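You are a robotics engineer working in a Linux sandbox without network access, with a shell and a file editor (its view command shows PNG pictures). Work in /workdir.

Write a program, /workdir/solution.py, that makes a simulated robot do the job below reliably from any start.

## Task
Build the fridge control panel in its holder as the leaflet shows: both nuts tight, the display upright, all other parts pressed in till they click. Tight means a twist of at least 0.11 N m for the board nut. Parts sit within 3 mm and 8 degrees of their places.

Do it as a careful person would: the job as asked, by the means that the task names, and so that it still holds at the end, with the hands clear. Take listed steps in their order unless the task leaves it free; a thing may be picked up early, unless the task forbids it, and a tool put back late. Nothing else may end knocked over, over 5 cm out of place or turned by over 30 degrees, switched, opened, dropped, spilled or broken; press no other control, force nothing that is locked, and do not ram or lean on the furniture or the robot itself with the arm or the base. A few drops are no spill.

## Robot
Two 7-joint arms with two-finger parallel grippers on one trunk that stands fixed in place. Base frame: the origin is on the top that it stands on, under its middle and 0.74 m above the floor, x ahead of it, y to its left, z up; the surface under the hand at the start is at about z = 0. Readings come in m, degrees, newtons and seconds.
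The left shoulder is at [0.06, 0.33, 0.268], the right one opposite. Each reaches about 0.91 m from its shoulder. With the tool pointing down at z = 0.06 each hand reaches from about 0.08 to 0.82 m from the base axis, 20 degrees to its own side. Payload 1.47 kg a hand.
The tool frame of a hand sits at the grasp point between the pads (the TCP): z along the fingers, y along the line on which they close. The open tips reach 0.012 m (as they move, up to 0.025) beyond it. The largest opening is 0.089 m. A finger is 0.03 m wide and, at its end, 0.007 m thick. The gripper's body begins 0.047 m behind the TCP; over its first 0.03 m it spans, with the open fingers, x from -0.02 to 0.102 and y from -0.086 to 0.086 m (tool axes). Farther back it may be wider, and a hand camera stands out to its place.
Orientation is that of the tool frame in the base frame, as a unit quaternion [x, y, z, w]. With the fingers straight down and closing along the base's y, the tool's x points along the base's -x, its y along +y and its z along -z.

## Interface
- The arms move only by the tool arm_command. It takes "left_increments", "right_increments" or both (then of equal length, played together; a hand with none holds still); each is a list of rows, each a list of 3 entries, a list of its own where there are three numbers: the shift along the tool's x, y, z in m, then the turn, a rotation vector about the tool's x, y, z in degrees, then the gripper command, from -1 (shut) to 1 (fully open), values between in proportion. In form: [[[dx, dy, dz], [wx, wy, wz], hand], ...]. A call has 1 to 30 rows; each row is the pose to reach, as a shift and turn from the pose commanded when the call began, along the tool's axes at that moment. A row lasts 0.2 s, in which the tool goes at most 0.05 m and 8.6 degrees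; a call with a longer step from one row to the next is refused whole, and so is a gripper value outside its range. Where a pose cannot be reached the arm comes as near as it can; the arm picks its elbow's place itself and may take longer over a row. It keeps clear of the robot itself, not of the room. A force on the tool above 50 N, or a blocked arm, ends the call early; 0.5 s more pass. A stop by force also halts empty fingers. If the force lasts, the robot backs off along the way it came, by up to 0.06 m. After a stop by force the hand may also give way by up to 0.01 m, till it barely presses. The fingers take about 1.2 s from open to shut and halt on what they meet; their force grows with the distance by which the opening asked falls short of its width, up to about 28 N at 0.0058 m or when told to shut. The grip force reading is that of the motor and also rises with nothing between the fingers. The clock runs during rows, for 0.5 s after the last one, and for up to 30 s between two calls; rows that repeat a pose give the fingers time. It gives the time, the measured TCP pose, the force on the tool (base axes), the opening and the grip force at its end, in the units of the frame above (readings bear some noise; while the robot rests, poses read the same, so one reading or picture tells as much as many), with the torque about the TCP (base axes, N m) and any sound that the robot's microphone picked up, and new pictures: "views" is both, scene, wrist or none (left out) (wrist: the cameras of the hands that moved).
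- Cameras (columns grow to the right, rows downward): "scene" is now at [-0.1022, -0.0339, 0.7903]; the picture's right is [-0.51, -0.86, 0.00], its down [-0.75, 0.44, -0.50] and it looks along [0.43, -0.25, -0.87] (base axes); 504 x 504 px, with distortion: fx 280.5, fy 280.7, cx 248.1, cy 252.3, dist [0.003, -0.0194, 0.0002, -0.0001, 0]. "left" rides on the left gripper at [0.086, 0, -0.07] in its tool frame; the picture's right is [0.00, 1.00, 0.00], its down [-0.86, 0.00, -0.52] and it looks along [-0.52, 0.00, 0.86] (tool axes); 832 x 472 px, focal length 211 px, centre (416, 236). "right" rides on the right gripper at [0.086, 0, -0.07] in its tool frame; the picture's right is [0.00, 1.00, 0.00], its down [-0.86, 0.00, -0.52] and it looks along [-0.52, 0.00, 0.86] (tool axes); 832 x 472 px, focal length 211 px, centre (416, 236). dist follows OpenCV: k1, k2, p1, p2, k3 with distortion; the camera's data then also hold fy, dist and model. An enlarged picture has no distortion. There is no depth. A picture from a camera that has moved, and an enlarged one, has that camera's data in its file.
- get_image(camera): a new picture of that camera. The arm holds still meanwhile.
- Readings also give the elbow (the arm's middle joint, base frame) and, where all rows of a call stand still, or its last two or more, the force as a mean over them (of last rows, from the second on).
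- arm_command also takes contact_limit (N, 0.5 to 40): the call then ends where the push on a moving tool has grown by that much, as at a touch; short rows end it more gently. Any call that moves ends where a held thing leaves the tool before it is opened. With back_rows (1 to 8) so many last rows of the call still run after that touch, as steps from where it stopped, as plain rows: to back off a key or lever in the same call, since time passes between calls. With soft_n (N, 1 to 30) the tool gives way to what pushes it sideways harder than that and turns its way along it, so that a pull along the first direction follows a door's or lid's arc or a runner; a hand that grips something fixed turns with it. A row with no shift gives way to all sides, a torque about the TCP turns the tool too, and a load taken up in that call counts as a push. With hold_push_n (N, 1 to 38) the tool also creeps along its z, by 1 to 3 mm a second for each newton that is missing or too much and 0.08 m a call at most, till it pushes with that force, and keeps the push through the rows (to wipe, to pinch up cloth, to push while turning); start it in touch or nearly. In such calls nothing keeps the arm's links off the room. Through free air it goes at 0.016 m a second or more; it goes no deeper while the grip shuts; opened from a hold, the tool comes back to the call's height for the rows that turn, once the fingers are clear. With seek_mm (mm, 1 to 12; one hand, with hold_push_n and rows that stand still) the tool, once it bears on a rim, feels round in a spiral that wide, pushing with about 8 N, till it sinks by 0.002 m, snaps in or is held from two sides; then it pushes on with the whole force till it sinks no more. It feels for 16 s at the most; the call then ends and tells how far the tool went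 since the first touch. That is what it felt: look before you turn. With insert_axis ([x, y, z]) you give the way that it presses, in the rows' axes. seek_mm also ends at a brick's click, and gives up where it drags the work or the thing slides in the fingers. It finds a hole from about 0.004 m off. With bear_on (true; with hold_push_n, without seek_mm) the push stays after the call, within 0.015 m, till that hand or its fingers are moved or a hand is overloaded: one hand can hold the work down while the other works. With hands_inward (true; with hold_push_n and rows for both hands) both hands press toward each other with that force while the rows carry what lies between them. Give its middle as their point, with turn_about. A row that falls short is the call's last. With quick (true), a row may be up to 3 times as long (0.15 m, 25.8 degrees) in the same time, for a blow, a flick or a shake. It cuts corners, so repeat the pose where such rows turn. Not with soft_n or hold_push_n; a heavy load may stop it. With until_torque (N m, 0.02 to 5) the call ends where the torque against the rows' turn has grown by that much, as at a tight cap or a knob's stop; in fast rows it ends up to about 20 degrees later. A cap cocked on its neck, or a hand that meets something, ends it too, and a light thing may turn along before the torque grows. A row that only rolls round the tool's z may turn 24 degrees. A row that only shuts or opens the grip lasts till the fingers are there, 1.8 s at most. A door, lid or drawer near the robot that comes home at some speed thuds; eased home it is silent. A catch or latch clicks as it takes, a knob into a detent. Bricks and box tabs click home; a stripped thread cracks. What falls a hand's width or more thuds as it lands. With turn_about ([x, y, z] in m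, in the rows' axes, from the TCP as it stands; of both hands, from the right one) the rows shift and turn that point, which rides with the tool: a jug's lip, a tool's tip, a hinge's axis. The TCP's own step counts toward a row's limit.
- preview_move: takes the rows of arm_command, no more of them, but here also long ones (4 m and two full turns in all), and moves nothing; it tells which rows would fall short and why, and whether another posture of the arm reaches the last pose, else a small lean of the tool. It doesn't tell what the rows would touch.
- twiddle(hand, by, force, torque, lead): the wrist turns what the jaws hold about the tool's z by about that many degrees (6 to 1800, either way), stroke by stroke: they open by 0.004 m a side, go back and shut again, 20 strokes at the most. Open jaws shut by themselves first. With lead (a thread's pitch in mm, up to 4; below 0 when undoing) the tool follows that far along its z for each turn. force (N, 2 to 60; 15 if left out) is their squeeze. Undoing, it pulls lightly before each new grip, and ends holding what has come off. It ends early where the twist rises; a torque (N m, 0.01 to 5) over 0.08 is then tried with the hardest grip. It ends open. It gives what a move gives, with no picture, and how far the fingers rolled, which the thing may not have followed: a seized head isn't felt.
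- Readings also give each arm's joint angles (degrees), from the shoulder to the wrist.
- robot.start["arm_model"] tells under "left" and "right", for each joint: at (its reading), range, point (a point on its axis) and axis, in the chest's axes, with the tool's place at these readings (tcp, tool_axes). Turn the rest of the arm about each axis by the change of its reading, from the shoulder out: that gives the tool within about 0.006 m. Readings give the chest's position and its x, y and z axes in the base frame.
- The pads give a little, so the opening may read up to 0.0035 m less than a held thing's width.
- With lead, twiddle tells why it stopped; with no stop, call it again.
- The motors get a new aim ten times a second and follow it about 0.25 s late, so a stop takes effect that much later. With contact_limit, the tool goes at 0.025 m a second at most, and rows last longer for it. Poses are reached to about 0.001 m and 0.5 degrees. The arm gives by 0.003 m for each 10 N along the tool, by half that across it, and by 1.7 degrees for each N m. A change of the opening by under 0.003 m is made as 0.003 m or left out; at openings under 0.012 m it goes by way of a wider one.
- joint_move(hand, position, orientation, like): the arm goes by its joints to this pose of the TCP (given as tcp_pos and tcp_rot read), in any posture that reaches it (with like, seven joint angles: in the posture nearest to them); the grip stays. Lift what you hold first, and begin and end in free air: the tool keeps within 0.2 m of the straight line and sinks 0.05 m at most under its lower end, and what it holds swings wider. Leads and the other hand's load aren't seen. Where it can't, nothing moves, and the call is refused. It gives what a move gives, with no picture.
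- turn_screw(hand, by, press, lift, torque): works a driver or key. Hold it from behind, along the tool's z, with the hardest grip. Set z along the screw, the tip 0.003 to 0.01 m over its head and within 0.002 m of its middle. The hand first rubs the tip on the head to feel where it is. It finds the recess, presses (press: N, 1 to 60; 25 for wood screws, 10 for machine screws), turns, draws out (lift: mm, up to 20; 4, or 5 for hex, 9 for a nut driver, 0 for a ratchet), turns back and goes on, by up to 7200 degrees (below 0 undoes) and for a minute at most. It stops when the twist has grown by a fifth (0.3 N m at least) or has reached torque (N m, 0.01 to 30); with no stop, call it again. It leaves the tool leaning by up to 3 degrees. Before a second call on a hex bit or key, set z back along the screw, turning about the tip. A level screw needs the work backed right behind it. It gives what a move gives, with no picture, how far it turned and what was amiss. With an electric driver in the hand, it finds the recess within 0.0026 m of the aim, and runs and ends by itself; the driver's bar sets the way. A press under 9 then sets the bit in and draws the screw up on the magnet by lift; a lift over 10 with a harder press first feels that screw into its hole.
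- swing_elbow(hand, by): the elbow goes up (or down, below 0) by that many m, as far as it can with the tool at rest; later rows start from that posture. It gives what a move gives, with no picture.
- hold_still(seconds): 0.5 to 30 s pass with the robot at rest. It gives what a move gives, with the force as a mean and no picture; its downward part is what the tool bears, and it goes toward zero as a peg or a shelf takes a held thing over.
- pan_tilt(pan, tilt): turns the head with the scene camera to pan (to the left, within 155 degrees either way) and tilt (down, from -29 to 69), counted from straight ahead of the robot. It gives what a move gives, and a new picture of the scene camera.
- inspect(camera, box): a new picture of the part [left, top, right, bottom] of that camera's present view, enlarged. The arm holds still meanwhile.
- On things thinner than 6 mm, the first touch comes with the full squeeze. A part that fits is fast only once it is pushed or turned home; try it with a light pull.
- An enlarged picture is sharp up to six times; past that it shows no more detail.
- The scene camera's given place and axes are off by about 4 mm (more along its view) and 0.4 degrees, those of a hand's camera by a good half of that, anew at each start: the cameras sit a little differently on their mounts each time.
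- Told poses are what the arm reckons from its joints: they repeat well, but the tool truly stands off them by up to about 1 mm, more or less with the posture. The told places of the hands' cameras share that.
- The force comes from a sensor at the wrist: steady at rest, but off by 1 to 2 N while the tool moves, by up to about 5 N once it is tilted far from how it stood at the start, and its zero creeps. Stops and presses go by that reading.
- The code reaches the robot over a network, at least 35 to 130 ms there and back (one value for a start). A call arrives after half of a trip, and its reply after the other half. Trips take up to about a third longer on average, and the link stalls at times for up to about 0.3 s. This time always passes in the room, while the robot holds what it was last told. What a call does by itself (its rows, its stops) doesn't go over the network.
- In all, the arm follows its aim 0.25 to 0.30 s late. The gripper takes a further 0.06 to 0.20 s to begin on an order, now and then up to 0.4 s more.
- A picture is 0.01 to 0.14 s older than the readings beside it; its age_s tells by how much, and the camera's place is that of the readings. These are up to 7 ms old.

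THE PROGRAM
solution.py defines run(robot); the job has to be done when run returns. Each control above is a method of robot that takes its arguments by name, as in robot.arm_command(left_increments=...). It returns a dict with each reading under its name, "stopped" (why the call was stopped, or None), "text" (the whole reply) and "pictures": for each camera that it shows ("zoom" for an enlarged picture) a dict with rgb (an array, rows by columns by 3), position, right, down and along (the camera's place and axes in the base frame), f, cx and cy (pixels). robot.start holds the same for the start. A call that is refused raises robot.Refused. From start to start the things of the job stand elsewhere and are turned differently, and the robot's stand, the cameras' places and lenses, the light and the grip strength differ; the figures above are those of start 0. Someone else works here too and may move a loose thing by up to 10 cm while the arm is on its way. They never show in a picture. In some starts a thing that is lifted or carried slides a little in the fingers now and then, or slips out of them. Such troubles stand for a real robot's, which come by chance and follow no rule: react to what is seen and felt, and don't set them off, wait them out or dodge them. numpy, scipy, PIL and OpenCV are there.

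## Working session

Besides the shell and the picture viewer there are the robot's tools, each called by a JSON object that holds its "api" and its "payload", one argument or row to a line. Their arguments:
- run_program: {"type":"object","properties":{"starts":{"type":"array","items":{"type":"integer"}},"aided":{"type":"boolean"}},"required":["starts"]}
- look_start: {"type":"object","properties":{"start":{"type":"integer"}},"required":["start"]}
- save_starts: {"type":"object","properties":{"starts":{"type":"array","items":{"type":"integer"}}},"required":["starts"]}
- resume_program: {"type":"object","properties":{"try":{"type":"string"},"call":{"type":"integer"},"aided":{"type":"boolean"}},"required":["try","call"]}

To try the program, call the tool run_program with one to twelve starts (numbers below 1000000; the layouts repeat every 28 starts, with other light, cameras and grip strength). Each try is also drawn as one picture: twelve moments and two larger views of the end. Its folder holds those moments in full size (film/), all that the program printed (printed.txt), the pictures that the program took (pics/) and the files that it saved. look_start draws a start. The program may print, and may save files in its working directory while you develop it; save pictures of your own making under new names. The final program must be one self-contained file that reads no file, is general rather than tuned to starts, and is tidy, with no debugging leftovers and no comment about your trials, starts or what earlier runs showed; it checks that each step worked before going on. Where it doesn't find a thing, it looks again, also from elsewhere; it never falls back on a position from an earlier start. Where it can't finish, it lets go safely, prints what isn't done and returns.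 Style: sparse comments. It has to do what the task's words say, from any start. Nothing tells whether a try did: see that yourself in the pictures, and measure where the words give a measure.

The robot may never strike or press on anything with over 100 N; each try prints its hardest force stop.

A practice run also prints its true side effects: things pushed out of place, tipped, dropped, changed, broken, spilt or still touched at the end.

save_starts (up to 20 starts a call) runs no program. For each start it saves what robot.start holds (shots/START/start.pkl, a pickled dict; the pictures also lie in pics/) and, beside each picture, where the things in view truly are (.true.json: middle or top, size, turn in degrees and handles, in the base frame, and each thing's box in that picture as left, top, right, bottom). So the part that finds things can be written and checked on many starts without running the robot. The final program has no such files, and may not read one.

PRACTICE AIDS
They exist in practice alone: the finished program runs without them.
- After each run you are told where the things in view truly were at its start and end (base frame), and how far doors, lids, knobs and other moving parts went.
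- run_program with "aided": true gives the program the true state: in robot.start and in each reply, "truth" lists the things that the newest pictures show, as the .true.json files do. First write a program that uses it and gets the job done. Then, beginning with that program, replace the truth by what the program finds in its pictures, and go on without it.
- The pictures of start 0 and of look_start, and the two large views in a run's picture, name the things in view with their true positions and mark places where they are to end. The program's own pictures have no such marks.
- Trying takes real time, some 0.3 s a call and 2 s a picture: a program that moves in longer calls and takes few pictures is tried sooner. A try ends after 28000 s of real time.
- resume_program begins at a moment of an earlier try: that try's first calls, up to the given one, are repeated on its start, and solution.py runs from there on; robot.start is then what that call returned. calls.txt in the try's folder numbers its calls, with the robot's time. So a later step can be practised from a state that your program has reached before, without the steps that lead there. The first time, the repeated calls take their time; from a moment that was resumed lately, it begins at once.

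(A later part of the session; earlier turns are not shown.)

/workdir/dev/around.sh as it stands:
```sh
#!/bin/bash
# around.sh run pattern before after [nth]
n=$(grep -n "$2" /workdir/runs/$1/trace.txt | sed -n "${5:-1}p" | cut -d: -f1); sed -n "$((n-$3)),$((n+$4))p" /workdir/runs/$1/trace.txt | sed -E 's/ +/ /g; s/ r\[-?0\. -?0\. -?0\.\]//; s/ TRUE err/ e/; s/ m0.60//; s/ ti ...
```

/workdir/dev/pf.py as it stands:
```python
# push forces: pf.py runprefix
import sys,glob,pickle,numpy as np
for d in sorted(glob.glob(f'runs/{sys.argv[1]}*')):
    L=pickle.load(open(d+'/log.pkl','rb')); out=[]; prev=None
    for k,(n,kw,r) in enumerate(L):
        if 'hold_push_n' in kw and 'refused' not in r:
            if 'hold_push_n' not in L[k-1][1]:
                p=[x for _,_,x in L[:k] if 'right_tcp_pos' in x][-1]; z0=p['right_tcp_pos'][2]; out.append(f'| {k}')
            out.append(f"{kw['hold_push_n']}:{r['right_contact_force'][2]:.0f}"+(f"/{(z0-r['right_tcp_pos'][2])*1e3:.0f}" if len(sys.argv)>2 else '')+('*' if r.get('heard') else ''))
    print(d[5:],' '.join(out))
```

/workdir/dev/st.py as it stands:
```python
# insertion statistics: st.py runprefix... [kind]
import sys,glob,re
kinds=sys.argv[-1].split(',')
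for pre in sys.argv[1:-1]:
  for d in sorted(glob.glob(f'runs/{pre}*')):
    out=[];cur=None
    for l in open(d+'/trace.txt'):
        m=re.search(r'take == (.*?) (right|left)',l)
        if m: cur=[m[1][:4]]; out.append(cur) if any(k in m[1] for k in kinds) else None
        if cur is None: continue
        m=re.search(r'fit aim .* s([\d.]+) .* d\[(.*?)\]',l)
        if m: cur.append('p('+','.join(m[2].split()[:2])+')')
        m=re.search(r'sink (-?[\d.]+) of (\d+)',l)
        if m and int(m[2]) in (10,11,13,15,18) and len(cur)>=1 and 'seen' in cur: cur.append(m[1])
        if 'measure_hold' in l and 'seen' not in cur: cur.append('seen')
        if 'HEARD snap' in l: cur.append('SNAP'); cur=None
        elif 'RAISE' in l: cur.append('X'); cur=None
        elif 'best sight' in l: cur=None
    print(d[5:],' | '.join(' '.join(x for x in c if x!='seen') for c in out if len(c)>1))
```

{"api": "run_program", "payload": {
  "starts": [224,204,205,209,215,221,217,210,220,222,203,225],
  "aided": true
}}

```text
start 224: the program ran to its end; ended at 1234 s after 758 calls; force stops 0; side effects: none; picture: runs/033_start224/film.png
truly, at the start (base frame, m): circuit board middle [0.225, -0.229, 0.025], turned -88.0 degrees; board nut middle [0.251, 0.008, 0.006], turned 31.0 degrees; board nut middle [0.142, -0.468, 0.006], turned -73.0 degrees; fuse middle [0.403, -0.107, 0.015], turned -92.0 degrees; relay middle [0.498, -0.054, 0.009], turned 173.0 degrees; buzzer middle [0.199, -0.499, 0.009], turned 5.0 degrees; number display middle [0.105, -0.206, 0.009], turned -161.0 degrees; panel cover middle [0.48, -0.265, 0.017], turned -90.0 degrees; orange key cap middle [0.4, -0.173, 0.008], turned 173.0 degrees; blue key cap middle [0.118, -0.267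, 0.008], turned 13.0 degrees; green key cap middle [0.414, -0.303, 0.008], turned -34.0 degrees; fuse rest middle [0.404, -0.107, 0.007], turned -92.0 degrees; dishcloth middle [0.391, 0.124, 0.016], its own corners [[0.37, 0.105, 0.001], [0.388, 0.019, 0.009], [0.335, 0.132, 0.035], [0.481, 0.217, 0.001]], 32% lying open; leaflet middle [0.637, -0.286, 0.133], turned -94.0 degrees; panel back plate middle [0.315, -0.265, 0.026], turned -90.0 degrees; board rest middle [0.225, -0.229, 0.006], turned -88.0 degrees
truly, at the end (base frame, m): circuit board middle [0.315, -0.265, 0.039], turned -90.0 degrees; fuse middle [0.315, -0.167, 0.038], turned -90.0 degrees; relay middle [0.315, -0.203, 0.038], turned 180.0 degrees; number display middle [0.315, -0.277, 0.038], turned -90.0 degrees; panel cover middle [0.316, -0.265, 0.035], turned -90.0 degrees; orange key cap middle [0.316, -0.317, 0.054], turned -179.0 degrees; blue key cap middle [0.316, -0.343, 0.054], turned -122.0 degrees; green key cap middle [0.316, -0.369, 0.054], turned -49.0 degrees; mist bottle middle [0.265, 0.317, 0.056], turned -90.0 degrees; scouring block middle [0.265, 0.246, 0.039], turned 0.0 degrees; drip cup middle [0.265, 0.388, 0.022], turned -90.0 degrees; teal cleaning caddy middle [0.425, 0.377, 0.023], turned -90.0 degrees; handle divider middle [0.41, 0.555, 0.069], turned -90.0 degrees; scrubbing brush middle [0.265, 0.53, 0.039], turned -90.0 degrees
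The panel is built.

start 204: the program ran to its end; ended at 1184 s after 726 calls; force stops 0; side effects: none; picture: runs/033_start204/film.png
truly, at the start (base frame, m): circuit board middle [0.222, -0.26, 0.025], turned -90.0 degrees; board nut middle [0.058, -0.13, 0.006], turned 177.0 degrees; board nut middle [0.396, -0.378, 0.006], turned 5.0 degrees; fuse middle [0.374, -0.051, 0.015], turned -61.0 degrees; relay middle [0.151, -0.087, 0.009], turned 11.0 degrees; buzzer middle [0.205, -0.069, 0.009], turned 5.0 degrees; number display middle [0.196, -0.525, 0.009], turned 91.0 degrees; panel cover middle [0.453, -0.332, 0.017], turned -91.0 degrees; orange key cap middle [0.167, -0.297, 0.008], turned -64.0 degrees; blue key cap middle [0.371, -0.303, 0.008], turned 172.0 degrees; green key cap middle [0.206, -0.462, 0.008], turned 82.0 degrees; fuse rest middle [0.375, -0.051, 0.007], turned -61.0 degrees; leaflet middle [0.64, -0.233, 0.133], turned -94.0 degrees; dishcloth middle [0.391, 0.124, 0.016], its own corners [[0.37, 0.106, 0.001], [0.388, 0.019, 0.009], [0.335, 0.132, 0.035], [0.481, 0.217, 0.001]], 32% lying open; panel back plate middle [0.315, -0.265, 0.026], turned -90.0 degrees; board rest middle [0.222, -0.26, 0.006], turned -90.0 degrees
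truly, at the end (base frame, m): circuit board middle [0.316, -0.265, 0.039], turned -90.0 degrees; board nut middle [0.316, -0.403, 0.034], turned -90.0 degrees; fuse middle [0.316, -0.166, 0.038], turned -90.0 degrees; number display middle [0.316, -0.277, 0.038], turned -90.0 degrees; panel cover middle [0.316, -0.265, 0.035], turned -90.0 degrees; orange key cap middle [0.316, -0.317, 0.054], turned -49.0 degrees; blue key cap middle [0.316, -0.343, 0.054], turned 133.0 degrees; green key cap middle [0.316, -0.369, 0.054], turned 98.0 degrees; mist bottle middle [0.265, 0.317, 0.056], turned -90.0 degrees; scouring block middle [0.265, 0.246, 0.039], turned 0.0 degrees; drip cup middle [0.265, 0.388, 0.022], turned -90.0 degrees; teal cleaning caddy middle [0.425, 0.377, 0.023], turned -90.0 degrees; handle divider middle [0.41, 0.555, 0.069], turned -90.0 degrees; scrubbing brush middle [0.265, 0.53, 0.039], turned -90.0 degrees
The panel is built.

start 205: the program ran to its end; ended at 1330 s after 883 calls; force stops 0; side effects: none; picture: runs/033_start205/film.png
truly, at the start (base frame, m): circuit board middle [0.173, -0.644, 0.013], turned -15.0 degrees; board nut middle [0.208, -0.21, 0.006], turned -152.0 degrees; board nut middle [0.159, -0.493, 0.006], turned -127.0 degrees; fuse middle [0.393, -0.202, 0.015], turned -72.0 degrees; relay middle [0.443, -0.131, 0.009], turned -63.0 degrees; buzzer middle [0.23, -0.119, 0.009], turned 97.0 degrees; number display middle [0.158, -0.26, 0.009], turned 79.0 degrees; panel cover middle [0.48, -0.365, 0.017], turned -90.0 degrees; orange key cap middle [0.413, -0.279, 0.008], turned 8.0 degrees; blue key cap middle [0.488, -0.589, 0.008], turned 153.0 degrees; green key cap middle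 [0.418, -0.564, 0.008], turned -154.0 degrees; dishcloth middle [0.391, 0.024, 0.016], its own corners [[0.37, 0.005, 0.001], [0.388, -0.081, 0.009], [0.335, 0.032, 0.035], [0.481, 0.117, 0.001]], 32% lying open; fuse rest middle [0.393, -0.202, 0.007], turned -72.0 degrees; leaflet middle [0.637, -0.31, 0.133], turned -85.0 degrees; board rest middle [0.22, -0.365, 0.006], turned -90.0 degrees; scouring block middle [0.265, 0.146, 0.039], turned 0.0 degrees
truly, at the end (base frame, m): circuit board middle [0.316, -0.365, 0.039], turned -90.0 degrees; fuse middle [0.316, -0.267, 0.038], turned -90.0 degrees; relay middle [0.316, -0.303, 0.038], turned -90.0 degrees; number display middle [0.316, -0.377, 0.038], turned -91.0 degrees; panel cover middle [0.316, -0.366, 0.035], turned -90.0 degrees; orange key cap middle [0.315, -0.417, 0.054], turned -7.0 degrees; blue key cap middle [0.315, -0.443, 0.054], turned 169.0 degrees; green key cap middle [0.315, -0.469, 0.054], turned -154.0 degrees; handle divider middle [0.41, 0.455, 0.069], turned -90.0 degrees; mist bottle middle [0.265, 0.217, 0.056], turned -90.0 degrees; scrubbing brush middle [0.265, 0.43, 0.039], turned -90.0 degrees; drip cup middle [0.265, 0.288, 0.022], turned -90.0 degrees; teal cleaning caddy middle [0.425, 0.277, 0.023], turned -90.0 degrees; scouring block middle [0.265, 0.146, 0.039], turned 0.0 degrees; panel back plate middle [0.316, -0.366, 0.026], turned -90.0 degrees; slotted stand middle [0.41, 0.455, 0.013], turned -90.0 degrees
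The panel is built.

start 209: the program ran to its end; ended at 1236 s after 787 calls; force stops 0; side effects: none; picture: runs/033_start209/film.png
truly, at the start (base frame, m): circuit board middle [0.193, -0.225, 0.02], turned 85.0 degrees; board nut middle [0.115, -0.104, 0.006], turned 53.0 degrees; board nut middle [0.394, -0.359, 0.006], turned 99.0 degrees; fuse middle [0.413, -0.003, 0.015], turned -90.0 degrees; relay middle [0.36, 0.064, 0.009], turned 131.0 degrees; buzzer middle [0.502, 0.03, 0.009], turned 171.0 degrees; number display middle [0.26, 0.119, 0.009], turned 19.0 degrees; panel cover middle [0.474, -0.16, 0.017], turned 91.0 degrees; orange key cap middle [0.413, -0.408, 0.008], turned 175.0 degrees; blue key cap middle [0.329, -0.421, 0.008], turned -28.0 degrees; green key cap middle [0.194, -0.42, 0.008], turned 66.0 degrees; fuse rest middle [0.413, -0.003, 0.007], turned -90.0 degrees; leaflet middle [0.642, -0.193, 0.133], turned -93.0 degrees; panel back plate middle [0.315, -0.165, 0.026], turned -90.0 degrees; board rest middle [0.231, -0.13, 0.006], turned -88.0 degrees; dishcloth middle [0.391, 0.224, 0.016], its own corners [[0.37, 0.206, 0.001], [0.388, 0.119, 0.009], [0.335, 0.232, 0.035], [0.481, 0.317, 0.001]], 32% lying open
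truly, at the end (base frame, m): circuit board middle [0.317, -0.165, 0.039], turned -90.0 degrees; board nut middle [0.316, -0.302, 0.034], turned 22.0 degrees; fuse middle [0.317, -0.067, 0.038], turned -90.0 degrees; relay middle [0.317, -0.103, 0.038], turned 90.0 degrees; buzzer middle [0.317, -0.133, 0.038], turned 156.0 degrees; number display middle [0.317, -0.177, 0.038], turned -90.0 degrees; panel cover middle [0.316, -0.164, 0.035], turned -90.0 degrees; orange key cap middle [0.317, -0.217, 0.054], turned -95.0 degrees; blue key cap middle [0.317, -0.243, 0.054], turned 18.0 degrees; green key cap middle [0.317, -0.269, 0.054], turned 126.0 degrees; scouring block middle [0.265, 0.346, 0.039], turned 0.0 degrees; mist bottle middle [0.265, 0.417, 0.056], turned -90.0 degrees; dishcloth middle [0.391, 0.224, 0.016], its own corners [[0.37, 0.206, 0.001], [0.388, 0.119, 0.009], [0.335, 0.232, 0.035], [0.481, 0.317, 0.001]], 32% lying open; drip cup middle [0.265, 0.488, 0.022], turned -90.0 degrees; teal cleaning caddy middle [0.425, 0.477, 0.023], turned -90.0 degrees
The panel is built.

start 215: the program ran to its end; ended at 1265 s after 811 calls; force stops 0; side effects: none; picture: runs/033_start215/film.png
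truly, at the start (base frame, m): circuit board middle [0.23, -0.394, 0.025], turned -89.0 degrees; board nut middle [0.218, -0.076, 0.006], turned -44.0 degrees; board nut middle [0.391, -0.625, 0.006], turned -171.0 degrees; fuse middle [0.41, -0.208, 0.015], turned -105.0 degrees; relay middle [0.193, -0.202, 0.009], turned -32.0 degrees; buzzer middle [0.168, -0.385, 0.009], turned 136.0 degrees; number display middle [0.37, -0.117, 0.009], turned -171.0 degrees; panel cover middle [0.484, -0.396, 0.017], turned -91.0 degrees; orange key cap middle [0.407, -0.436, 0.008], turned -104.0 degrees; blue key cap middle [0.576, -0.522, 0.008], turned 115.0 degrees; green key cap middle [0.073, -0.578, 0.008], turned -98.0 degrees; dishcloth middle [0.391, 0.024, 0.016], its own corners [[0.37, 0.005, 0.001], [0.388, -0.081, 0.009], [0.335, 0.032, 0.035], [0.481, 0.117, 0.001]], 32% lying open; fuse rest middle [0.41, -0.208, 0.007], turned -105.0 degrees; leaflet middle [0.635, -0.267, 0.133], turned -90.0 degrees; scouring block middle [0.265, 0.146, 0.039], turned 0.0 degrees; board rest middle [0.23, -0.394, 0.006], turned -89.0 degrees
truly, at the end (base frame, m): circuit board middle [0.315, -0.365, 0.039], turned -90.0 degrees; board nut middle [0.315, -0.226, 0.034], turned -129.0 degrees; fuse middle [0.315, -0.268, 0.038], turned -90.0 degrees; number display middle [0.315, -0.377, 0.038], turned -90.0 degrees; panel cover middle [0.315, -0.364, 0.035], turned -90.0 degrees; orange key cap middle [0.314, -0.417, 0.054], turned -104.0 degrees; blue key cap middle [0.314, -0.443, 0.054], turned 114.0 degrees; green key cap middle [0.314, -0.469, 0.054], turned -53.0 degrees; handle divider middle [0.41, 0.455, 0.069], turned -90.0 degrees; mist bottle middle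 [0.265, 0.217, 0.056], turned -90.0 degrees; scrubbing brush middle [0.265, 0.43, 0.039], turned -90.0 degrees; drip cup middle [0.265, 0.288, 0.022], turned -90.0 degrees; teal cleaning caddy middle [0.425, 0.277, 0.023], turned -90.0 degrees; scouring block middle [0.265, 0.146, 0.039], turned 0.0 degrees; panel back plate middle [0.315, -0.364, 0.026], turned -90.0 degrees; slotted stand middle [0.41, 0.455, 0.013], turned -90.0 degrees
The panel is built.

start 221: the program ran to its end; ended at 1072 s after 706 calls; force stops 0; side effects: none; picture: runs/033_start221/film.png
truly, at the start (base frame, m): circuit board middle [0.195, -0.309, 0.022], turned -106.0 degrees; board nut middle [0.333, -0.14, 0.006], turned 1.0 degrees; board nut middle [0.355, -0.573, 0.006], turned -110.0 degrees; fuse middle [0.39, -0.172, 0.015], turned -72.0 degrees; relay middle [0.475, -0.124, 0.009], turned -150.0 degrees; buzzer middle [0.206, -0.525, 0.009], turned -167.0 degrees; number display middle [0.289, -0.039, 0.009], turned -138.0 degrees; panel cover middle [0.477, -0.386, 0.017], turned -94.0 degrees; orange key cap middle [0.226, -0.561, 0.008], turned -168.0 degrees; blue key cap middle [0.198, -0.612, 0.008], turned -112.0 degrees; green key cap middle [0.149, -0.56, 0.008], turned -17.0 degrees; dishcloth middle [0.391, 0.024, 0.016], its own corners [[0.37, 0.005, 0.001], [0.388, -0.081, 0.009], [0.335, 0.032, 0.035], [0.481, 0.117, 0.001]], 32% lying open; fuse rest middle [0.39, -0.172, 0.007], turned -72.0 degrees; scouring block middle [0.265, 0.146, 0.039], turned 0.0 degrees; mist bottle middle [0.265, 0.217, 0.056], turned -90.0 degrees; leaflet middle [0.631, -0.32, 0.133], turned -91.0 degrees
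truly, at the end (base frame, m): circuit board middle [0.316, -0.364, 0.039], turned -90.0 degrees; board nut middle [0.316, -0.226, 0.034], turned -6.0 degrees; board nut middle [0.315, -0.502, 0.034], turned -102.0 degrees; fuse middle [0.316, -0.266, 0.038], turned -90.0 degrees; relay middle [0.316, -0.302, 0.038], turned -180.0 degrees; buzzer middle [0.316, -0.332, 0.038], turned -168.0 degrees; number display middle [0.316, -0.376, 0.038], turned -90.0 degrees; panel cover middle [0.315, -0.364, 0.035], turned -90.0 degrees; orange key cap middle [0.316, -0.416, 0.054], turned -138.0 degrees; blue key cap middle [0.316, -0.442, 0.054], turned -82.0 degrees; green key cap middle [0.316, -0.468, 0.054], turned -17.0 degrees; handle divider middle [0.41, 0.455, 0.069], turned -90.0 degrees; mist bottle middle [0.265, 0.217, 0.056], turned -90.0 degrees; scrubbing brush middle [0.265, 0.43, 0.039], turned -90.0 degrees; drip cup middle [0.265, 0.288, 0.022], turned -90.0 degrees; teal cleaning caddy middle [0.425, 0.277, 0.023], turned -90.0 degrees
The panel is built.

start 217: the program ran to its end; ended at 1151 s after 717 calls; force stops 0; side effects: none; picture: runs/033_start217/film.png
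truly, at the start (base frame, m): circuit board middle [0.23, -0.215, 0.025], turned -91.0 degrees; board nut middle [0.244, -0.039, 0.006], turned 92.0 degrees; board nut middle [0.213, -0.501, 0.006], turned -7.0 degrees; fuse middle [0.455, -0.061, 0.015], turned -114.0 degrees; relay middle [0.315, 0.09, 0.009], turned 5.0 degrees; buzzer middle [0.386, -0.255, 0.009], turned 156.0 degrees; number display middle [0.104, -0.174, 0.009], turned 151.0 degrees; panel cover middle [0.478, -0.32, 0.017], turned -90.0 degrees; orange key cap middle [0.407, -0.38, 0.008], turned -31.0 degrees; blue key cap middle [0.417, -0.328, 0.008], turned 21.0 degrees; green key cap middle [0.242, -0.443, 0.008], turned 25.0 degrees; fuse rest middle [0.455, -0.061, 0.007], turned -114.0 degrees; panel back plate middle [0.315, -0.215, 0.026], turned -90.0 degrees; leaflet middle [0.655, -0.275, 0.133], turned -89.0 degrees; dishcloth middle [0.391, 0.174, 0.016], its own corners [[0.37, 0.155, 0.001], [0.388, 0.069, 0.009], [0.335, 0.182, 0.035], [0.481, 0.267, 0.001]], 32% lying open; board rest middle [0.23, -0.215, 0.006], turned -91.0 degrees
truly, at the end (base frame, m): circuit board middle [0.316, -0.215, 0.039], turned -90.0 degrees; fuse middle [0.316, -0.117, 0.038], turned -90.0 degrees; relay middle [0.316, -0.153, 0.038], turned 0.0 degrees; buzzer middle [0.316, -0.183, 0.038], turned 156.0 degrees; number display middle [0.316, -0.227, 0.038], turned -90.0 degrees; panel cover middle [0.316, -0.214, 0.035], turned -90.0 degrees; orange key cap middle [0.316, -0.267, 0.054], turned -1.0 degrees; blue key cap middle [0.316, -0.293, 0.054], turned 36.0 degrees; green key cap middle [0.316, -0.319, 0.054], turned 56.0 degrees; mist bottle middle [0.265, 0.367, 0.056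], turned -90.0 degrees; scouring block middle [0.265, 0.296, 0.039], turned 0.0 degrees; drip cup middle [0.265, 0.438, 0.022], turned -90.0 degrees; teal cleaning caddy middle [0.425, 0.427, 0.023], turned -90.0 degrees; dishcloth middle [0.391, 0.174, 0.016], its own corners [[0.37, 0.155, 0.001], [0.388, 0.069, 0.009], [0.335, 0.182, 0.035], [0.481, 0.267, 0.001]], 32% lying open
The panel is built.

start 210: the program ran to its end; ended at 1476 s after 902 calls; force stops 0; side effects: none; picture: runs/033_start210/film.png
truly, at the start (base frame, m): circuit board middle [0.191, -0.132, 0.025], turned -101.0 degrees; board nut middle [0.149, -0.226, 0.006], turned 35.0 degrees; fuse middle [0.366, 0.055, 0.015], turned -92.0 degrees; relay middle [0.41, -0.263, 0.009], turned 117.0 degrees; buzzer middle [0.324, -0.389, 0.009], turned 78.0 degrees; number display middle [0.376, -0.417, 0.009], turned -71.0 degrees; panel cover middle [0.48, -0.154, 0.017], turned -86.0 degrees; orange key cap middle [0.19, -0.413, 0.008], turned 109.0 degrees; blue key cap middle [0.093, -0.26, 0.008], turned -104.0 degrees; green key cap middle [0.41, -0.199, 0.008], turned 146.0 degrees; panel back plate middle [0.315, -0.165, 0.026], turned -90.0 degrees; fuse rest middle [0.367, 0.055, 0.007], turned -92.0 degrees; leaflet middle [0.636, -0.1, 0.133], turned -91.0 degrees; board rest middle [0.226, -0.169, 0.006], turned -91.0 degrees; dishcloth middle [0.391, 0.224, 0.016], its own corners [[0.37, 0.206, 0.001], [0.388, 0.119, 0.009], [0.335, 0.232, 0.035], [0.481, 0.317, 0.001]], 32% lying open
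truly, at the end (base frame, m): circuit board middle [0.315, -0.165, 0.039], turned -90.0 degrees; fuse middle [0.315, -0.066, 0.038], turned -90.0 degrees; relay middle [0.315, -0.103, 0.038], turned 90.0 degrees; buzzer middle [0.315, -0.133, 0.038], turned 108.0 degrees; number display middle [0.315, -0.177, 0.038], turned -90.0 degrees; panel cover middle [0.316, -0.165, 0.035], turned -90.0 degrees; orange key cap middle [0.37, -0.497, 0.008], turned -152.0 degrees; blue key cap middle [0.093, -0.26, 0.008], turned -104.0 degrees; green key cap middle [0.41, -0.199, 0.008], turned 146.0 degrees; scouring block middle [0.265, 0.346, 0.039], turned 0.0 degrees; mist bottle middle [0.265, 0.417, 0.056], turned -90.0 degrees; dishcloth middle [0.391, 0.224, 0.016], its own corners [[0.37, 0.206, 0.001], [0.388, 0.119, 0.009], [0.335, 0.232, 0.035], [0.481, 0.317, 0.001]], 32% lying open; drip cup middle [0.265, 0.488, 0.022], turned -90.0 degrees; teal cleaning caddy middle [0.425, 0.477, 0.023], turned -90.0 degrees
Stopped, because the orange cap could not be fitted. Not fitted: orange cap, blue cap, green cap.

start 220: the program ran to its end; ended at 1309 s after 778 calls; force stops 0; side effects: none; picture: runs/033_start220/film.png
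truly, at the start (base frame, m): circuit board middle [0.12, -0.109, 0.015], turned 178.0 degrees; board nut middle [0.305, 0.064, 0.006], turned -24.0 degrees; board nut middle [0.268, -0.386, 0.006], turned 116.0 degrees; fuse middle [0.398, -0.044, 0.015], turned -104.0 degrees; buzzer middle [0.399, -0.209, 0.009], turned -25.0 degrees; number display middle [0.382, -0.428, 0.009], turned -41.0 degrees; panel cover middle [0.475, -0.096, 0.017], turned -93.0 degrees; orange key cap middle [0.196, -0.355, 0.008], turned -126.0 degrees; green key cap middle [0.222, -0.409, 0.008], turned 28.0 degrees; fuse rest middle [0.399, -0.044, 0.007], turned -104.0 degrees; panel back plate middle [0.315, -0.165, 0.026], turned -90.0 degrees; leaflet middle [0.641, -0.146, 0.133], turned -93.0 degrees; board rest middle [0.221, -0.136, 0.006], turned -88.0 degrees; dishcloth middle [0.391, 0.224, 0.016], its own corners [[0.37, 0.206, 0.001], [0.388, 0.119, 0.009], [0.335, 0.232, 0.035], [0.481, 0.317, 0.001]], 32% lying open
truly, at the end (base frame, m): circuit board middle [0.316, -0.165, 0.039], turned -90.0 degrees; board nut middle [0.316, -0.027, 0.034], turned -42.0 degrees; board nut middle [0.316, -0.303, 0.034], turned 125.0 degrees; fuse middle [0.316, -0.066, 0.038], turned -90.0 degrees; buzzer middle [0.316, -0.133, 0.038], turned -55.0 degrees; number display middle [0.316, -0.177, 0.038], turned -90.0 degrees; panel cover middle [0.316, -0.165, 0.035], turned -90.0 degrees; orange key cap middle [0.316, -0.217, 0.054], turned -80.0 degrees; blue key cap middle [0.316, -0.243, 0.054], turned 99.0 degrees; green key cap middle [0.316, -0.269, 0.054], turned 88.0 degrees; scouring block middle [0.265, 0.346, 0.039], turned 0.0 degrees; mist bottle middle [0.265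, 0.417, 0.056], turned -90.0 degrees; dishcloth middle [0.391, 0.224, 0.016], its own corners [[0.37, 0.206, 0.001], [0.388, 0.119, 0.009], [0.335, 0.232, 0.035], [0.481, 0.317, 0.001]], 32% lying open; drip cup middle [0.265, 0.488, 0.022], turned -90.0 degrees; teal cleaning caddy middle [0.425, 0.477, 0.023], turned -90.0 degrees
The panel is built.

start 222: the program crashed; ended at 2092 s after 1400 calls; force stops 0; side effects: fp key blue is still touched; picture: runs/033_start222/film.png
truly, at the start (base frame, m): circuit board middle [0.168, -0.304, 0.02], turned 85.0 degrees; board nut middle [0.187, -0.014, 0.006], turned -84.0 degrees; board nut middle [0.088, -0.18, 0.006], turned 2.0 degrees; fuse middle [0.478, 0.007, 0.015], turned -81.0 degrees; relay middle [0.388, 0.062, 0.009], turned 13.0 degrees; buzzer middle [0.409, -0.197, 0.009], turned 41.0 degrees; number display middle [0.318, -0.426, 0.009], turned 37.0 degrees; panel cover middle [0.477, -0.209, 0.017], turned -90.0 degrees; orange key cap middle [0.357, -0.373, 0.008], turned 16.0 degrees; blue key cap middle [0.384, -0.311, 0.008], turned -93.0 degrees; green key cap middle [0.393, -0.065, 0.008], turned 156.0 degrees; panel back plate middle [0.315, -0.165, 0.026], turned -90.0 degrees; fuse rest middle [0.479, 0.007, 0.007], turned -81.0 degrees; leaflet middle [0.625, -0.184, 0.133], turned -91.0 degrees; board rest middle [0.213, -0.157, 0.006], turned -92.0 degrees; dishcloth middle [0.391, 0.224, 0.016], its own corners [[0.37, 0.206, 0.001], [0.388, 0.119, 0.009], [0.335, 0.232, 0.035], [0.481, 0.317, 0.001]], 32% lying open
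truly, at the end (base frame, m): circuit board middle [0.317, -0.164, 0.039], turned -90.0 degrees; board nut middle [0.316, -0.302, 0.034], turned -132.0 degrees; fuse middle [0.317, -0.066, 0.038], turned -90.0 degrees; relay middle [0.317, -0.102, 0.038], turned 0.0 degrees; buzzer middle [0.317, -0.132, 0.038], turned 50.0 degrees; number display middle [0.317, -0.176, 0.038], turned -90.0 degrees; panel cover middle [0.316, -0.164, 0.035], turned -90.0 degrees; orange key cap middle [0.317, -0.216, 0.054], turned 46.0 degrees; blue key cap middle [0.316, -0.24, 0.064], turned 166.0 degrees; green key cap middle [0.415, -0.162, 0.008], turned 160.0 degrees; panel back plate middle [0.316, -0.164, 0.026], turned -90.0 degrees; board rest middle [0.214, -0.157, 0.006], turned -91.0 degrees; leaflet middle [0.625, -0.184, 0.133], turned -91.0 degrees; fuse rest middle [0.479, 0.007, 0.007], turned -81.0 degrees; scouring block middle [0.265, 0.346, 0.039], turned 0.0 degrees; mist bottle middle [0.265, 0.417, 0.056], turned -90.0 degrees
Traceback (most recent call last):
  File "solution.py", line 2294, in run
    try: _run(L)
         ~~~~^^^
  File "solution.py", line 2179, in run
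    builder.build()
    ~~~~~~~~~~~~~^^
  File "solution.py", line 2223, in g
    try: r=f(s,*a,**k)
           ~^^^^^^^^^^
  File "solution.py", line 2161, in build
    self.install(thing)
    ~~~~~~~~~~~~^^^^^^^
  File "solution.py", line 2152, in install
    return self.fit(thing, upside_down)
           ~~~~~~~~^^^^^^^^^^^^^^^^^^^^
  File "solution.py", line 2223, in g
    try: r=f(s,*a,**k)
           ~^^^^^^^^^^
  File "solution.py", line 2137, in fit
    fast = self.insert(thing)
  File "solution.py", line 2121, in insert
    self.lower(seat)
    ~~~~~~~~~~^^^^^^
  File "solution.py", line 1970, in lower
    arm.settle(goal.shifted(EZ * hover + seat.pose.R @ (*shift, 0) * MM))
    ~~~~~~~~~~^^^^^^^^^^^^^^^^^^^^^^^^^^^^^^^^^^^^^^^^^^^^^^^^^^^^^^^^^^^
  File "solution.py", line 1232, in settle
    if self.move(pose, contact_limit=12)['stopped']:
       ~~~~~~~~~^^^^^^^^^^^^^^^^^^^^^^^^
  File "solution.py", line 1227, in move
    return self.play(straight(self.tool, pose, max(step, distance / 29)), **options)
           ~~~~~~~~~^^^^^^^^^^^^^^^^^^^^^^^^^^^^^^^^^^^^^^^^^^^^^^^^^^^^^^^^^^^^^^^^
  File "solution.py", line 1223, in play
    return self.command([(step.p, np.degrees(turn_vector(step.R)), self.grip) for step in steps], **options)
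           ~~~~~~~~~~~~^^^^^^^^^^^^^^^^^^^^^^^^^^^^^^^^^^^^^^^^^^^^^^^^^^^^^^^^^^^^^^^^^^^^^^^^^^^^^^^^^^^^^
  File "solution.py", line 1218, in command
    return self.link.call('arm_command', **{f'{self.side}_increments': rows}, **options)
           ~~~~~~~~~~~~~~^^^^^^^^^^^^^^^^^^^^^^^^^^^^^^^^^^^^^^^^^^^^^^^^^^^^^^^^^^^^^^^
  File "solution.py", line 2202, in _c
    if _S['n']>_S.get('calls',1400) or _S['t']>_S.get('secs',2600): raise SystemError('dev budget')
                                                                    ^^^^^^^^^^^^^^^^^^^^^^^^^^^^^^^
SystemError: dev budget

start 203: the program ran to its end; ended at 382 s after 97 calls; force stops 0; side effects: none; picture: runs/033_start203/film.png
truly, at the start (base frame, m): circuit board middle [0.159, -0.28, 0.025], turned 86.0 degrees; board nut middle [0.101, -0.182, 0.006], turned -75.0 degrees; board nut middle [0.332, -0.246, 0.006], turned -144.0 degrees; fuse middle [0.387, -0.054, 0.015], turned -87.0 degrees; relay middle [0.439, -0.066, 0.009], turned -47.0 degrees; buzzer middle [0.247, 0.054, 0.009], turned -78.0 degrees; number display middle [0.208, -0.478, 0.009], turned 154.0 degrees; panel cover middle [0.391, -0.26, 0.017], turned -90.0 degrees; orange key cap middle [0.304, -0.44, 0.008], turned 144.0 degrees; blue key cap middle [0.409, -0.466, 0.008], turned -63.0 degrees; green key cap middle [0.273, -0.488, 0.008], turned 43.0 degrees; fuse rest middle [0.388, -0.054, 0.007], turned -87.0 degrees; leaflet middle [0.579, -0.252, 0.133], turned -92.0 degrees; dishcloth middle [0.341, 0.174, 0.016], its own corners [[0.32, 0.156, 0.001], [0.338, 0.069, 0.009], [0.285, 0.182, 0.035], [0.431, 0.267, 0.001]], 32% lying open; panel back plate middle [0.265, -0.215,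 0.026], turned -90.0 degrees
truly, at the end (base frame, m): circuit board middle [0.323, -0.189, 0.011], turned 86.0 degrees; board nut middle [0.101, -0.182, 0.006], turned -75.0 degrees; board nut middle [0.332, -0.246, 0.006], turned -145.0 degrees; fuse middle [0.387, -0.054, 0.015], turned -87.0 degrees; relay middle [0.439, -0.066, 0.009], turned -47.0 degrees; buzzer middle [0.247, 0.054, 0.009], turned -78.0 degrees; number display middle [0.208, -0.478, 0.009], turned 154.0 degrees; panel cover middle [0.392, -0.26, 0.017], turned -91.0 degrees; orange key cap middle [0.304, -0.44, 0.008], turned 144.0 degrees; blue key cap middle [0.409, -0.466, 0.008], turned -63.0 degrees; green key cap middle [0.273, -0.488, 0.008], turned 43.0 degrees; mist bottle middle [0.215, 0.367, 0.056], turned -90.0 degrees; scouring block middle [0.215, 0.296, 0.039], turned 0.0 degrees; teal cleaning caddy middle [0.375, 0.427, 0.023], turned -90.0 degrees; leaflet middle [0.594, 0.402, 0.133], turned -90.0 degrees; dishcloth middle [0.341, 0.174, 0.016], its own corners [[0.32, 0.156, 0.001], [0.338, 0.069, 0.009], [0.285, 0.182, 0.035], [0.431, 0.267, 0.001]], 32% lying open
Stopped, because the board is nowhere to be seen. Not fitted: board, nut, nut, fuse, buzzer, relay, display, cover, orange cap, blue cap, green cap.

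start 225: the program ran to its end; ended at 1253 s after 784 calls; force stops 0; side effects: none; picture: runs/033_start225/film.png
truly, at the start (base frame, m): circuit board middle [0.106, -0.027, 0.013], turned 87.0 degrees; board nut middle [0.242, 0.005, 0.006], turned 70.0 degrees; board nut middle [0.292, -0.432, 0.006], turned -172.0 degrees; fuse middle [0.387, 0.01, 0.015], turned -90.0 degrees; relay middle [0.524, 0.032, 0.009], turned 113.0 degrees; buzzer middle [0.369, -0.16, 0.009], turned 164.0 degrees; number display middle [0.469, -0.419, 0.009], turned 106.0 degrees; panel cover middle [0.472, -0.181, 0.017], turned -92.0 degrees; orange key cap middle [0.256, -0.345, 0.008], turned -3.0 degrees; blue key cap middle [0.342, -0.396, 0.008], turned 110.0 degrees; green key cap middle [0.4, -0.407, 0.008], turned 31.0 degrees; fuse rest middle [0.388, 0.01, 0.007], turned -90.0 degrees; leaflet middle [0.633, -0.223, 0.133], turned -93.0 degrees; panel back plate middle [0.315, -0.165, 0.026], turned -90.0 degrees; board rest middle [0.174, -0.216, 0.006], turned -85.0 degrees; dishcloth middle [0.391, 0.224, 0.016], its own corners [[0.37, 0.205, 0.001], [0.388, 0.119, 0.009], [0.335, 0.232, 0.035], [0.481, 0.317, 0.001]], 32% lying open
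truly, at the end (base frame, m): circuit board middle [0.316, -0.165, 0.039], turned -90.0 degrees; board nut middle [0.315, -0.304, 0.034], turned -164.0 degrees; fuse middle [0.316, -0.067, 0.038], turned -90.0 degrees; relay middle [0.316, -0.103, 0.038], turned -179.0 degrees; buzzer middle [0.316, -0.133, 0.038], turned 179.0 degrees; number display middle [0.316, -0.177, 0.038], turned -90.0 degrees; panel cover middle [0.315, -0.166, 0.035], turned -90.0 degrees; orange key cap middle [0.316, -0.217, 0.054], turned 117.0 degrees; blue key cap middle [0.316, -0.243, 0.054], turned 80.0 degrees; green key cap middle [0.316, -0.269, 0.054], turned 76.0 degrees; scouring block middle [0.265, 0.346, 0.039], turned 0.0 degrees; mist bottle middle [0.265, 0.417, 0.056], turned -90.0 degrees; dishcloth middle [0.391, 0.224, 0.016], its own corners [[0.37, 0.205, 0.001], [0.388, 0.119, 0.009], [0.335, 0.232, 0.035], [0.481, 0.317, 0.001]], 32% lying open; drip cup middle [0.265, 0.488, 0.022], turned -90.0 degrees; teal cleaning caddy middle [0.425, 0.477, 0.023], turned -90.0 degrees
The panel is built.
```

```bash
cd /workdir; for d in runs/033_start*; do echo -n "== ${d:5} "; grep -E "Trying again" $d/trace.txt | cut -c15-70 | uniq -c | tr '\n' ';' | sed -E 's/ +/ /g'; echo; done; python dev/st.py 033 cap; python dev/pf.py 033 | head -4
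```

```text
== 033_start203  1 the board is not in the fingers.;
== 033_start204  1 the blue cap is not in the fingers.;
== 033_start205  1 the relay is not where it was seen.; 2 the display does not go into its place.;
== 033_start209  1 the nut is not where it was seen.;
== 033_start210  1 the nut is not in the fingers.; 1 the right arm was stopped on its way.; 5 the orange cap is out of reach.; 1 the orange cap is nowhere to be seen.; 2 the orange cap is out of reach.; 1 the orange cap is not where it was seen.; 1 the orange cap is nowhere to be seen.; 3 the orange cap is out of reach.;
== 033_start215  1 the fingers do not get round the cover.; 1 the cover is not where it was seen.;
== 033_start217 
== 033_start220 
== 033_start221  1 the nut is not where it was seen.;
== 033_start222  1 the board has slid in the fingers.; 6 there is no free way for the right arm.; 1 the board is not in the fingers.; 1 the buzzer is not in the fingers.; 1 the buzzer does not click.; 1 the blue cap does not go into its place.; 1 the blue cap is not in the fingers.; 2 the blue cap does not go into its place.;
== 033_start224  1 the orange cap is not where it was seen.; 1 the right hand does not get to its place.;
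== 033_start225 
033_start203 
033_start204 oran p(0.3,0.1) 2.3 SNAP | blue p(0.4,0.1) 2.1 SNAP | gree p(0.4,-0.) 2.1 SNAP
033_start205 oran p(-0.5,-0.2) 1.9 SNAP | blue p(-0.3,-0.4) 2.1 SNAP | gree p(-0.8,-0.5) 2.5 SNAP
033_start209 oran p(0.5,1.) 6.6 6.6 6.8 1.4 SNAP | blue p(0.6,0.8) 2.2 SNAP | gree p(0.3,0.8) 2.1 SNAP
033_start210 oran X
033_start215 oran p(0.7,-0.4) 2.1 SNAP | blue p(0.3,-0.2) 1.8 SNAP | gree p(-0.6,-0.3) 5.3 6.4 2.4 SNAP
033_start217 oran p(0.,0.1) 5.8 2.0 SNAP | blue p(0.5,0.) 2.6 SNAP | gree p(0.5,0.1) 1.7 SNAP
033_start220 oran p(-0.2,0.4) 1.4 SNAP | blue p(1.,0.4) 1.5 SNAP | gree p(0.2,0.6) 2.3 SNAP
033_start221 oran p(-0.1,0.7) 2.1 SNAP | blue p(-0.7,0.7) 5.0 6.4 2.2 SNAP | gree p(-0.,0.8) 1.5 SNAP
033_start222 oran p(0.3,0.9) 6.3 6.4 6.8 6.8 6.7 2.1 SNAP | blue p(-0.2,0.9) 4.6 5.2 6.5 7.4 6.6 5.3 X | blue p(-0.6,0.7) 6.8 6.8 5.7 6.5 7.2 7.4 X | blue p(-0.4,0.8) 6.4 6.0 6.4 5.7 7.0 5.9 X | blue p(-0.4,0.9) 7.7 6.2 5.9 7.5 6.6 X
033_start224 oran p(1.3,0.1) 6.5 6.8 6.2 2.1 SNAP | blue p(0.8,0.2) 1.8 SNAP | gree p(0.5,0.2) 2.0 SNAP
033_start225 oran p(0.4,0.8) 5.6 5.2 6.4 1.2 SNAP | blue p(0.3,0.9) 6.7 6.0 7.1 2.2 SNAP | gree p(0.4,0.9) 5.9 4.9 6.6 2.6 SNAP
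033_start203 
033_start204 | 444 12:10* | 470 9:8 16:18* | 506 9:10 16:15 | 516 12:12 20:20 28:28* | 545 9:9 16:18 | 555 12:12 20:21* | 584 9:11 16:16 | 594 12:11 20:20* | 646 9:9* | 698 9:9* | 720 9:9*
033_start205 | 430 12:14 20:20* | 456 9:10 16:18 | 469 12:12 20:21 28:29* | 514 9:8 16:17 | 524 12:13 20:19 28:27* | 744 9:8 16:17 | 754 12:14 20:18 28:27* | 787 9:8 16:16 | 800 12:12 20:20* | 828 9:11* | 852 9:8* | 876 9:10*
033_start209 | 475 12:10* | 502 9:9 16:16 | 515 12:11 20:20 28:27* | 554 9:9 16:14 | 565 12:13 20:20 28:29* | 595 9:10 16:14 | 605 12:13 20:22* | 633 9:8 16:15 | 643 12:11* | 698 9:9 16:16* | 729 9:10* | 780 9:9*
```

```bash
cd /workdir && sed -n 1,32p runs/033_start203/trace.txt | sed -E 's/ +/ /g' | cut -c1-190; bash dev/around.sh 033_start210 "take == cover" 0 60 1 | tail -48
```

```text
 31 t41 survey holder[ 264.7 -214.1 0. ] board[ 158.3 -280.1 13.1] cover[ 390.2 -259.2 0. ] fuse rest[387.4 -53.5 0. ] fuse[386.7 -53.7 11.8] display[ 207.5 -477.2 0. ] relay[438.5 -66. 0. ]
 42 t62 fit measure_plate pin/plate s0.81 n495 d[-0.4 0.8 0.3] r[ 0. 0. -0.] 
 48 t70 best sight board s0.90 m1.00 n732 d[ 0.4 -1.3 -0.1] tilt3.2 TRUE err[-0.3 -0.7 1. ] yaw0.2 tilt3 z[0.004, 0.046]
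 51 t74 sink -0.2 of 18 F[ 0. -0.2 0. ]
 53 t78 take == board right g78,0,13 o12.0 lean28 q[ 38. -26. 29. 166. 1. 63. 154.]
 54 t79 RAISE fit Trouble the board is not in the fingers
Trying again: the board is not in the fingers.
 55 t81 fell_home False
 95 t349 RAISE search GiveUp the board is nowhere to be seen
 656 STOP joint_move stopped (right hand): the held thing left the tool; the commanded pose is now the measured one
 656 RAISE put_down Trouble the right arm was stopped on its way
Trying again: the right arm was stopped on its way.
 657 fell_home False
 665 examine 0.09 1s NO e[-29.1 105. 63.7] yaw0.0 tilt91 z[-0.001, 0.016]
 672 examine 0.04 1s orange cap/lying [370.3 -496.7 0. ] e[0.3 0.3 -0.5] yaw81.0 tilt91 z[-0.001, 0.016]
 672 search orange cap/lying [370.3 -496.7 0. ] e[0.3 0.3 -0.5] yaw81.0 tilt91 z[-0.001, 0.016]
 673 RAISE tip_over Trouble the orange cap is out of reach
Trying again: the orange cap is out of reach.
 673 fell_home False
 677 examine 0.09 1s orange cap/lying [368.7 -495.2 4.5] e[-1.3 1.8 4. ] yaw81.1 tilt91 z[-0.001, 0.016]
 677 search orange cap/lying [368.7 -495.2 4.5] e[-1.3 1.8 4. ] yaw81.1 tilt91 z[-0.001, 0.016]
 678 RAISE tip_over Trouble the orange cap is out of reach
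Trying again: the orange cap is out of reach.
 678 fell_home False
 682 examine 0.09 1s orange cap/lying [368. -495. 6.1] e[-2. 2. 5.6] yaw80.6 tilt91 z[-0.001, 0.016]
 682 search orange cap/lying [368. -495. 6.1] e[-2. 2. 5.6] yaw80.6 tilt91 z[-0.001, 0.016]
 683 RAISE tip_over Trouble the orange cap is out of reach
Trying again: the orange cap is out of reach.
 683 fell_home False
 687 examine 0.09 1s orange cap/lying [367.1 -493.8 9.2] e[-2.9 3.2 8.7] yaw83.3 tilt91 z[-0.001, 0.016]
 687 search orange cap/lying [367.1 -493.8 9.2] e[-2.9 3.2 8.7] yaw83.3 tilt91 z[-0.001, 0.016]
 688 RAISE tip_over Trouble the orange cap is out of reach
Trying again: the orange cap is out of reach.
 688 fell_home False
 692 examine 0.09 1s orange cap/lying [367. -493.9 10.8] e[-3. 3.1 10.3] yaw90.8 tilt91 z[-0.001, 0.016]
 692 search orange cap/lying [367. -493.9 10.8] e[-3. 3.1 10.3] yaw90.8 tilt91 z[-0.001, 0.016]
 693 RAISE tip_over Trouble the orange cap is out of reach
Trying again: the orange cap is out of reach.
 693 fell_home False
 697 examine 0.09 1s NO e[-3. 3.1 10.3] yaw90.8 tilt91 z[-0.001, 0.016]
 716 examine 0.04 7s NO e[5.7 632.6 -0.5] yaw-57.4 tilt91 z[-0.001, 0.016]
 732 examine 0.04 6s NO e[42.3 636. -0.5] yaw72.2 tilt91 z[-0.001, 0.016]
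 736 examine 0.04 6s NO e[51.6 735.5 -0.5] yaw-75.6 tilt91 z[-0.001, 0.016]
 747 examine 0.04 6s NO e[44.7 728.5 -0.5] yaw-109.6 tilt91 z[-0.001, 0.016]
 751 examine 0.04 6s NO e[19.2 630.9 -0.5] yaw-115.2 tilt91 z[-0.001, 0.016]
 761 examine 0.04 6s NO e[36.1 641.9 -0.5] yaw-143.6 tilt91 z[-0.001, 0.016]
 761 RAISE search Trouble the orange cap is nowhere to be seen
Trying again: the orange cap is nowhere to be seen.
 761 fell_home False
 764 examine 0.09 2s NO e[-3. 3.1 10.3] yaw90.8 tilt91 z[-0.001, 0.016]
 773 examine 0.04 1s orange cap/lying [370.6 -498.1 0. ] e[0.6 -1.1 -0.5] yaw80.6 tilt91 z[-0.001, 0.016]
 773 search orange cap/lying [370.6 -498.1 0. ] e[0.6 -1.1 -0.5] yaw80.6 tilt91 z[-0.001, 0.016]
 774 RAISE tip_over Trouble the orange cap is out of reach
Trying again: the orange cap is out of reach.
 774 fell_home False
 778 examine 0.09 1s orange cap/lying [368.5 -495.7 5.6] e[-1.5 1.3 5.1] yaw78.2 tilt91 z[-0.001, 0.016]
 778 search orange cap/lying [368.5 -495.7 5.6] e[-1.5 1.3 5.1] yaw78.2 tilt91 z[-0.001, 0.016]
```

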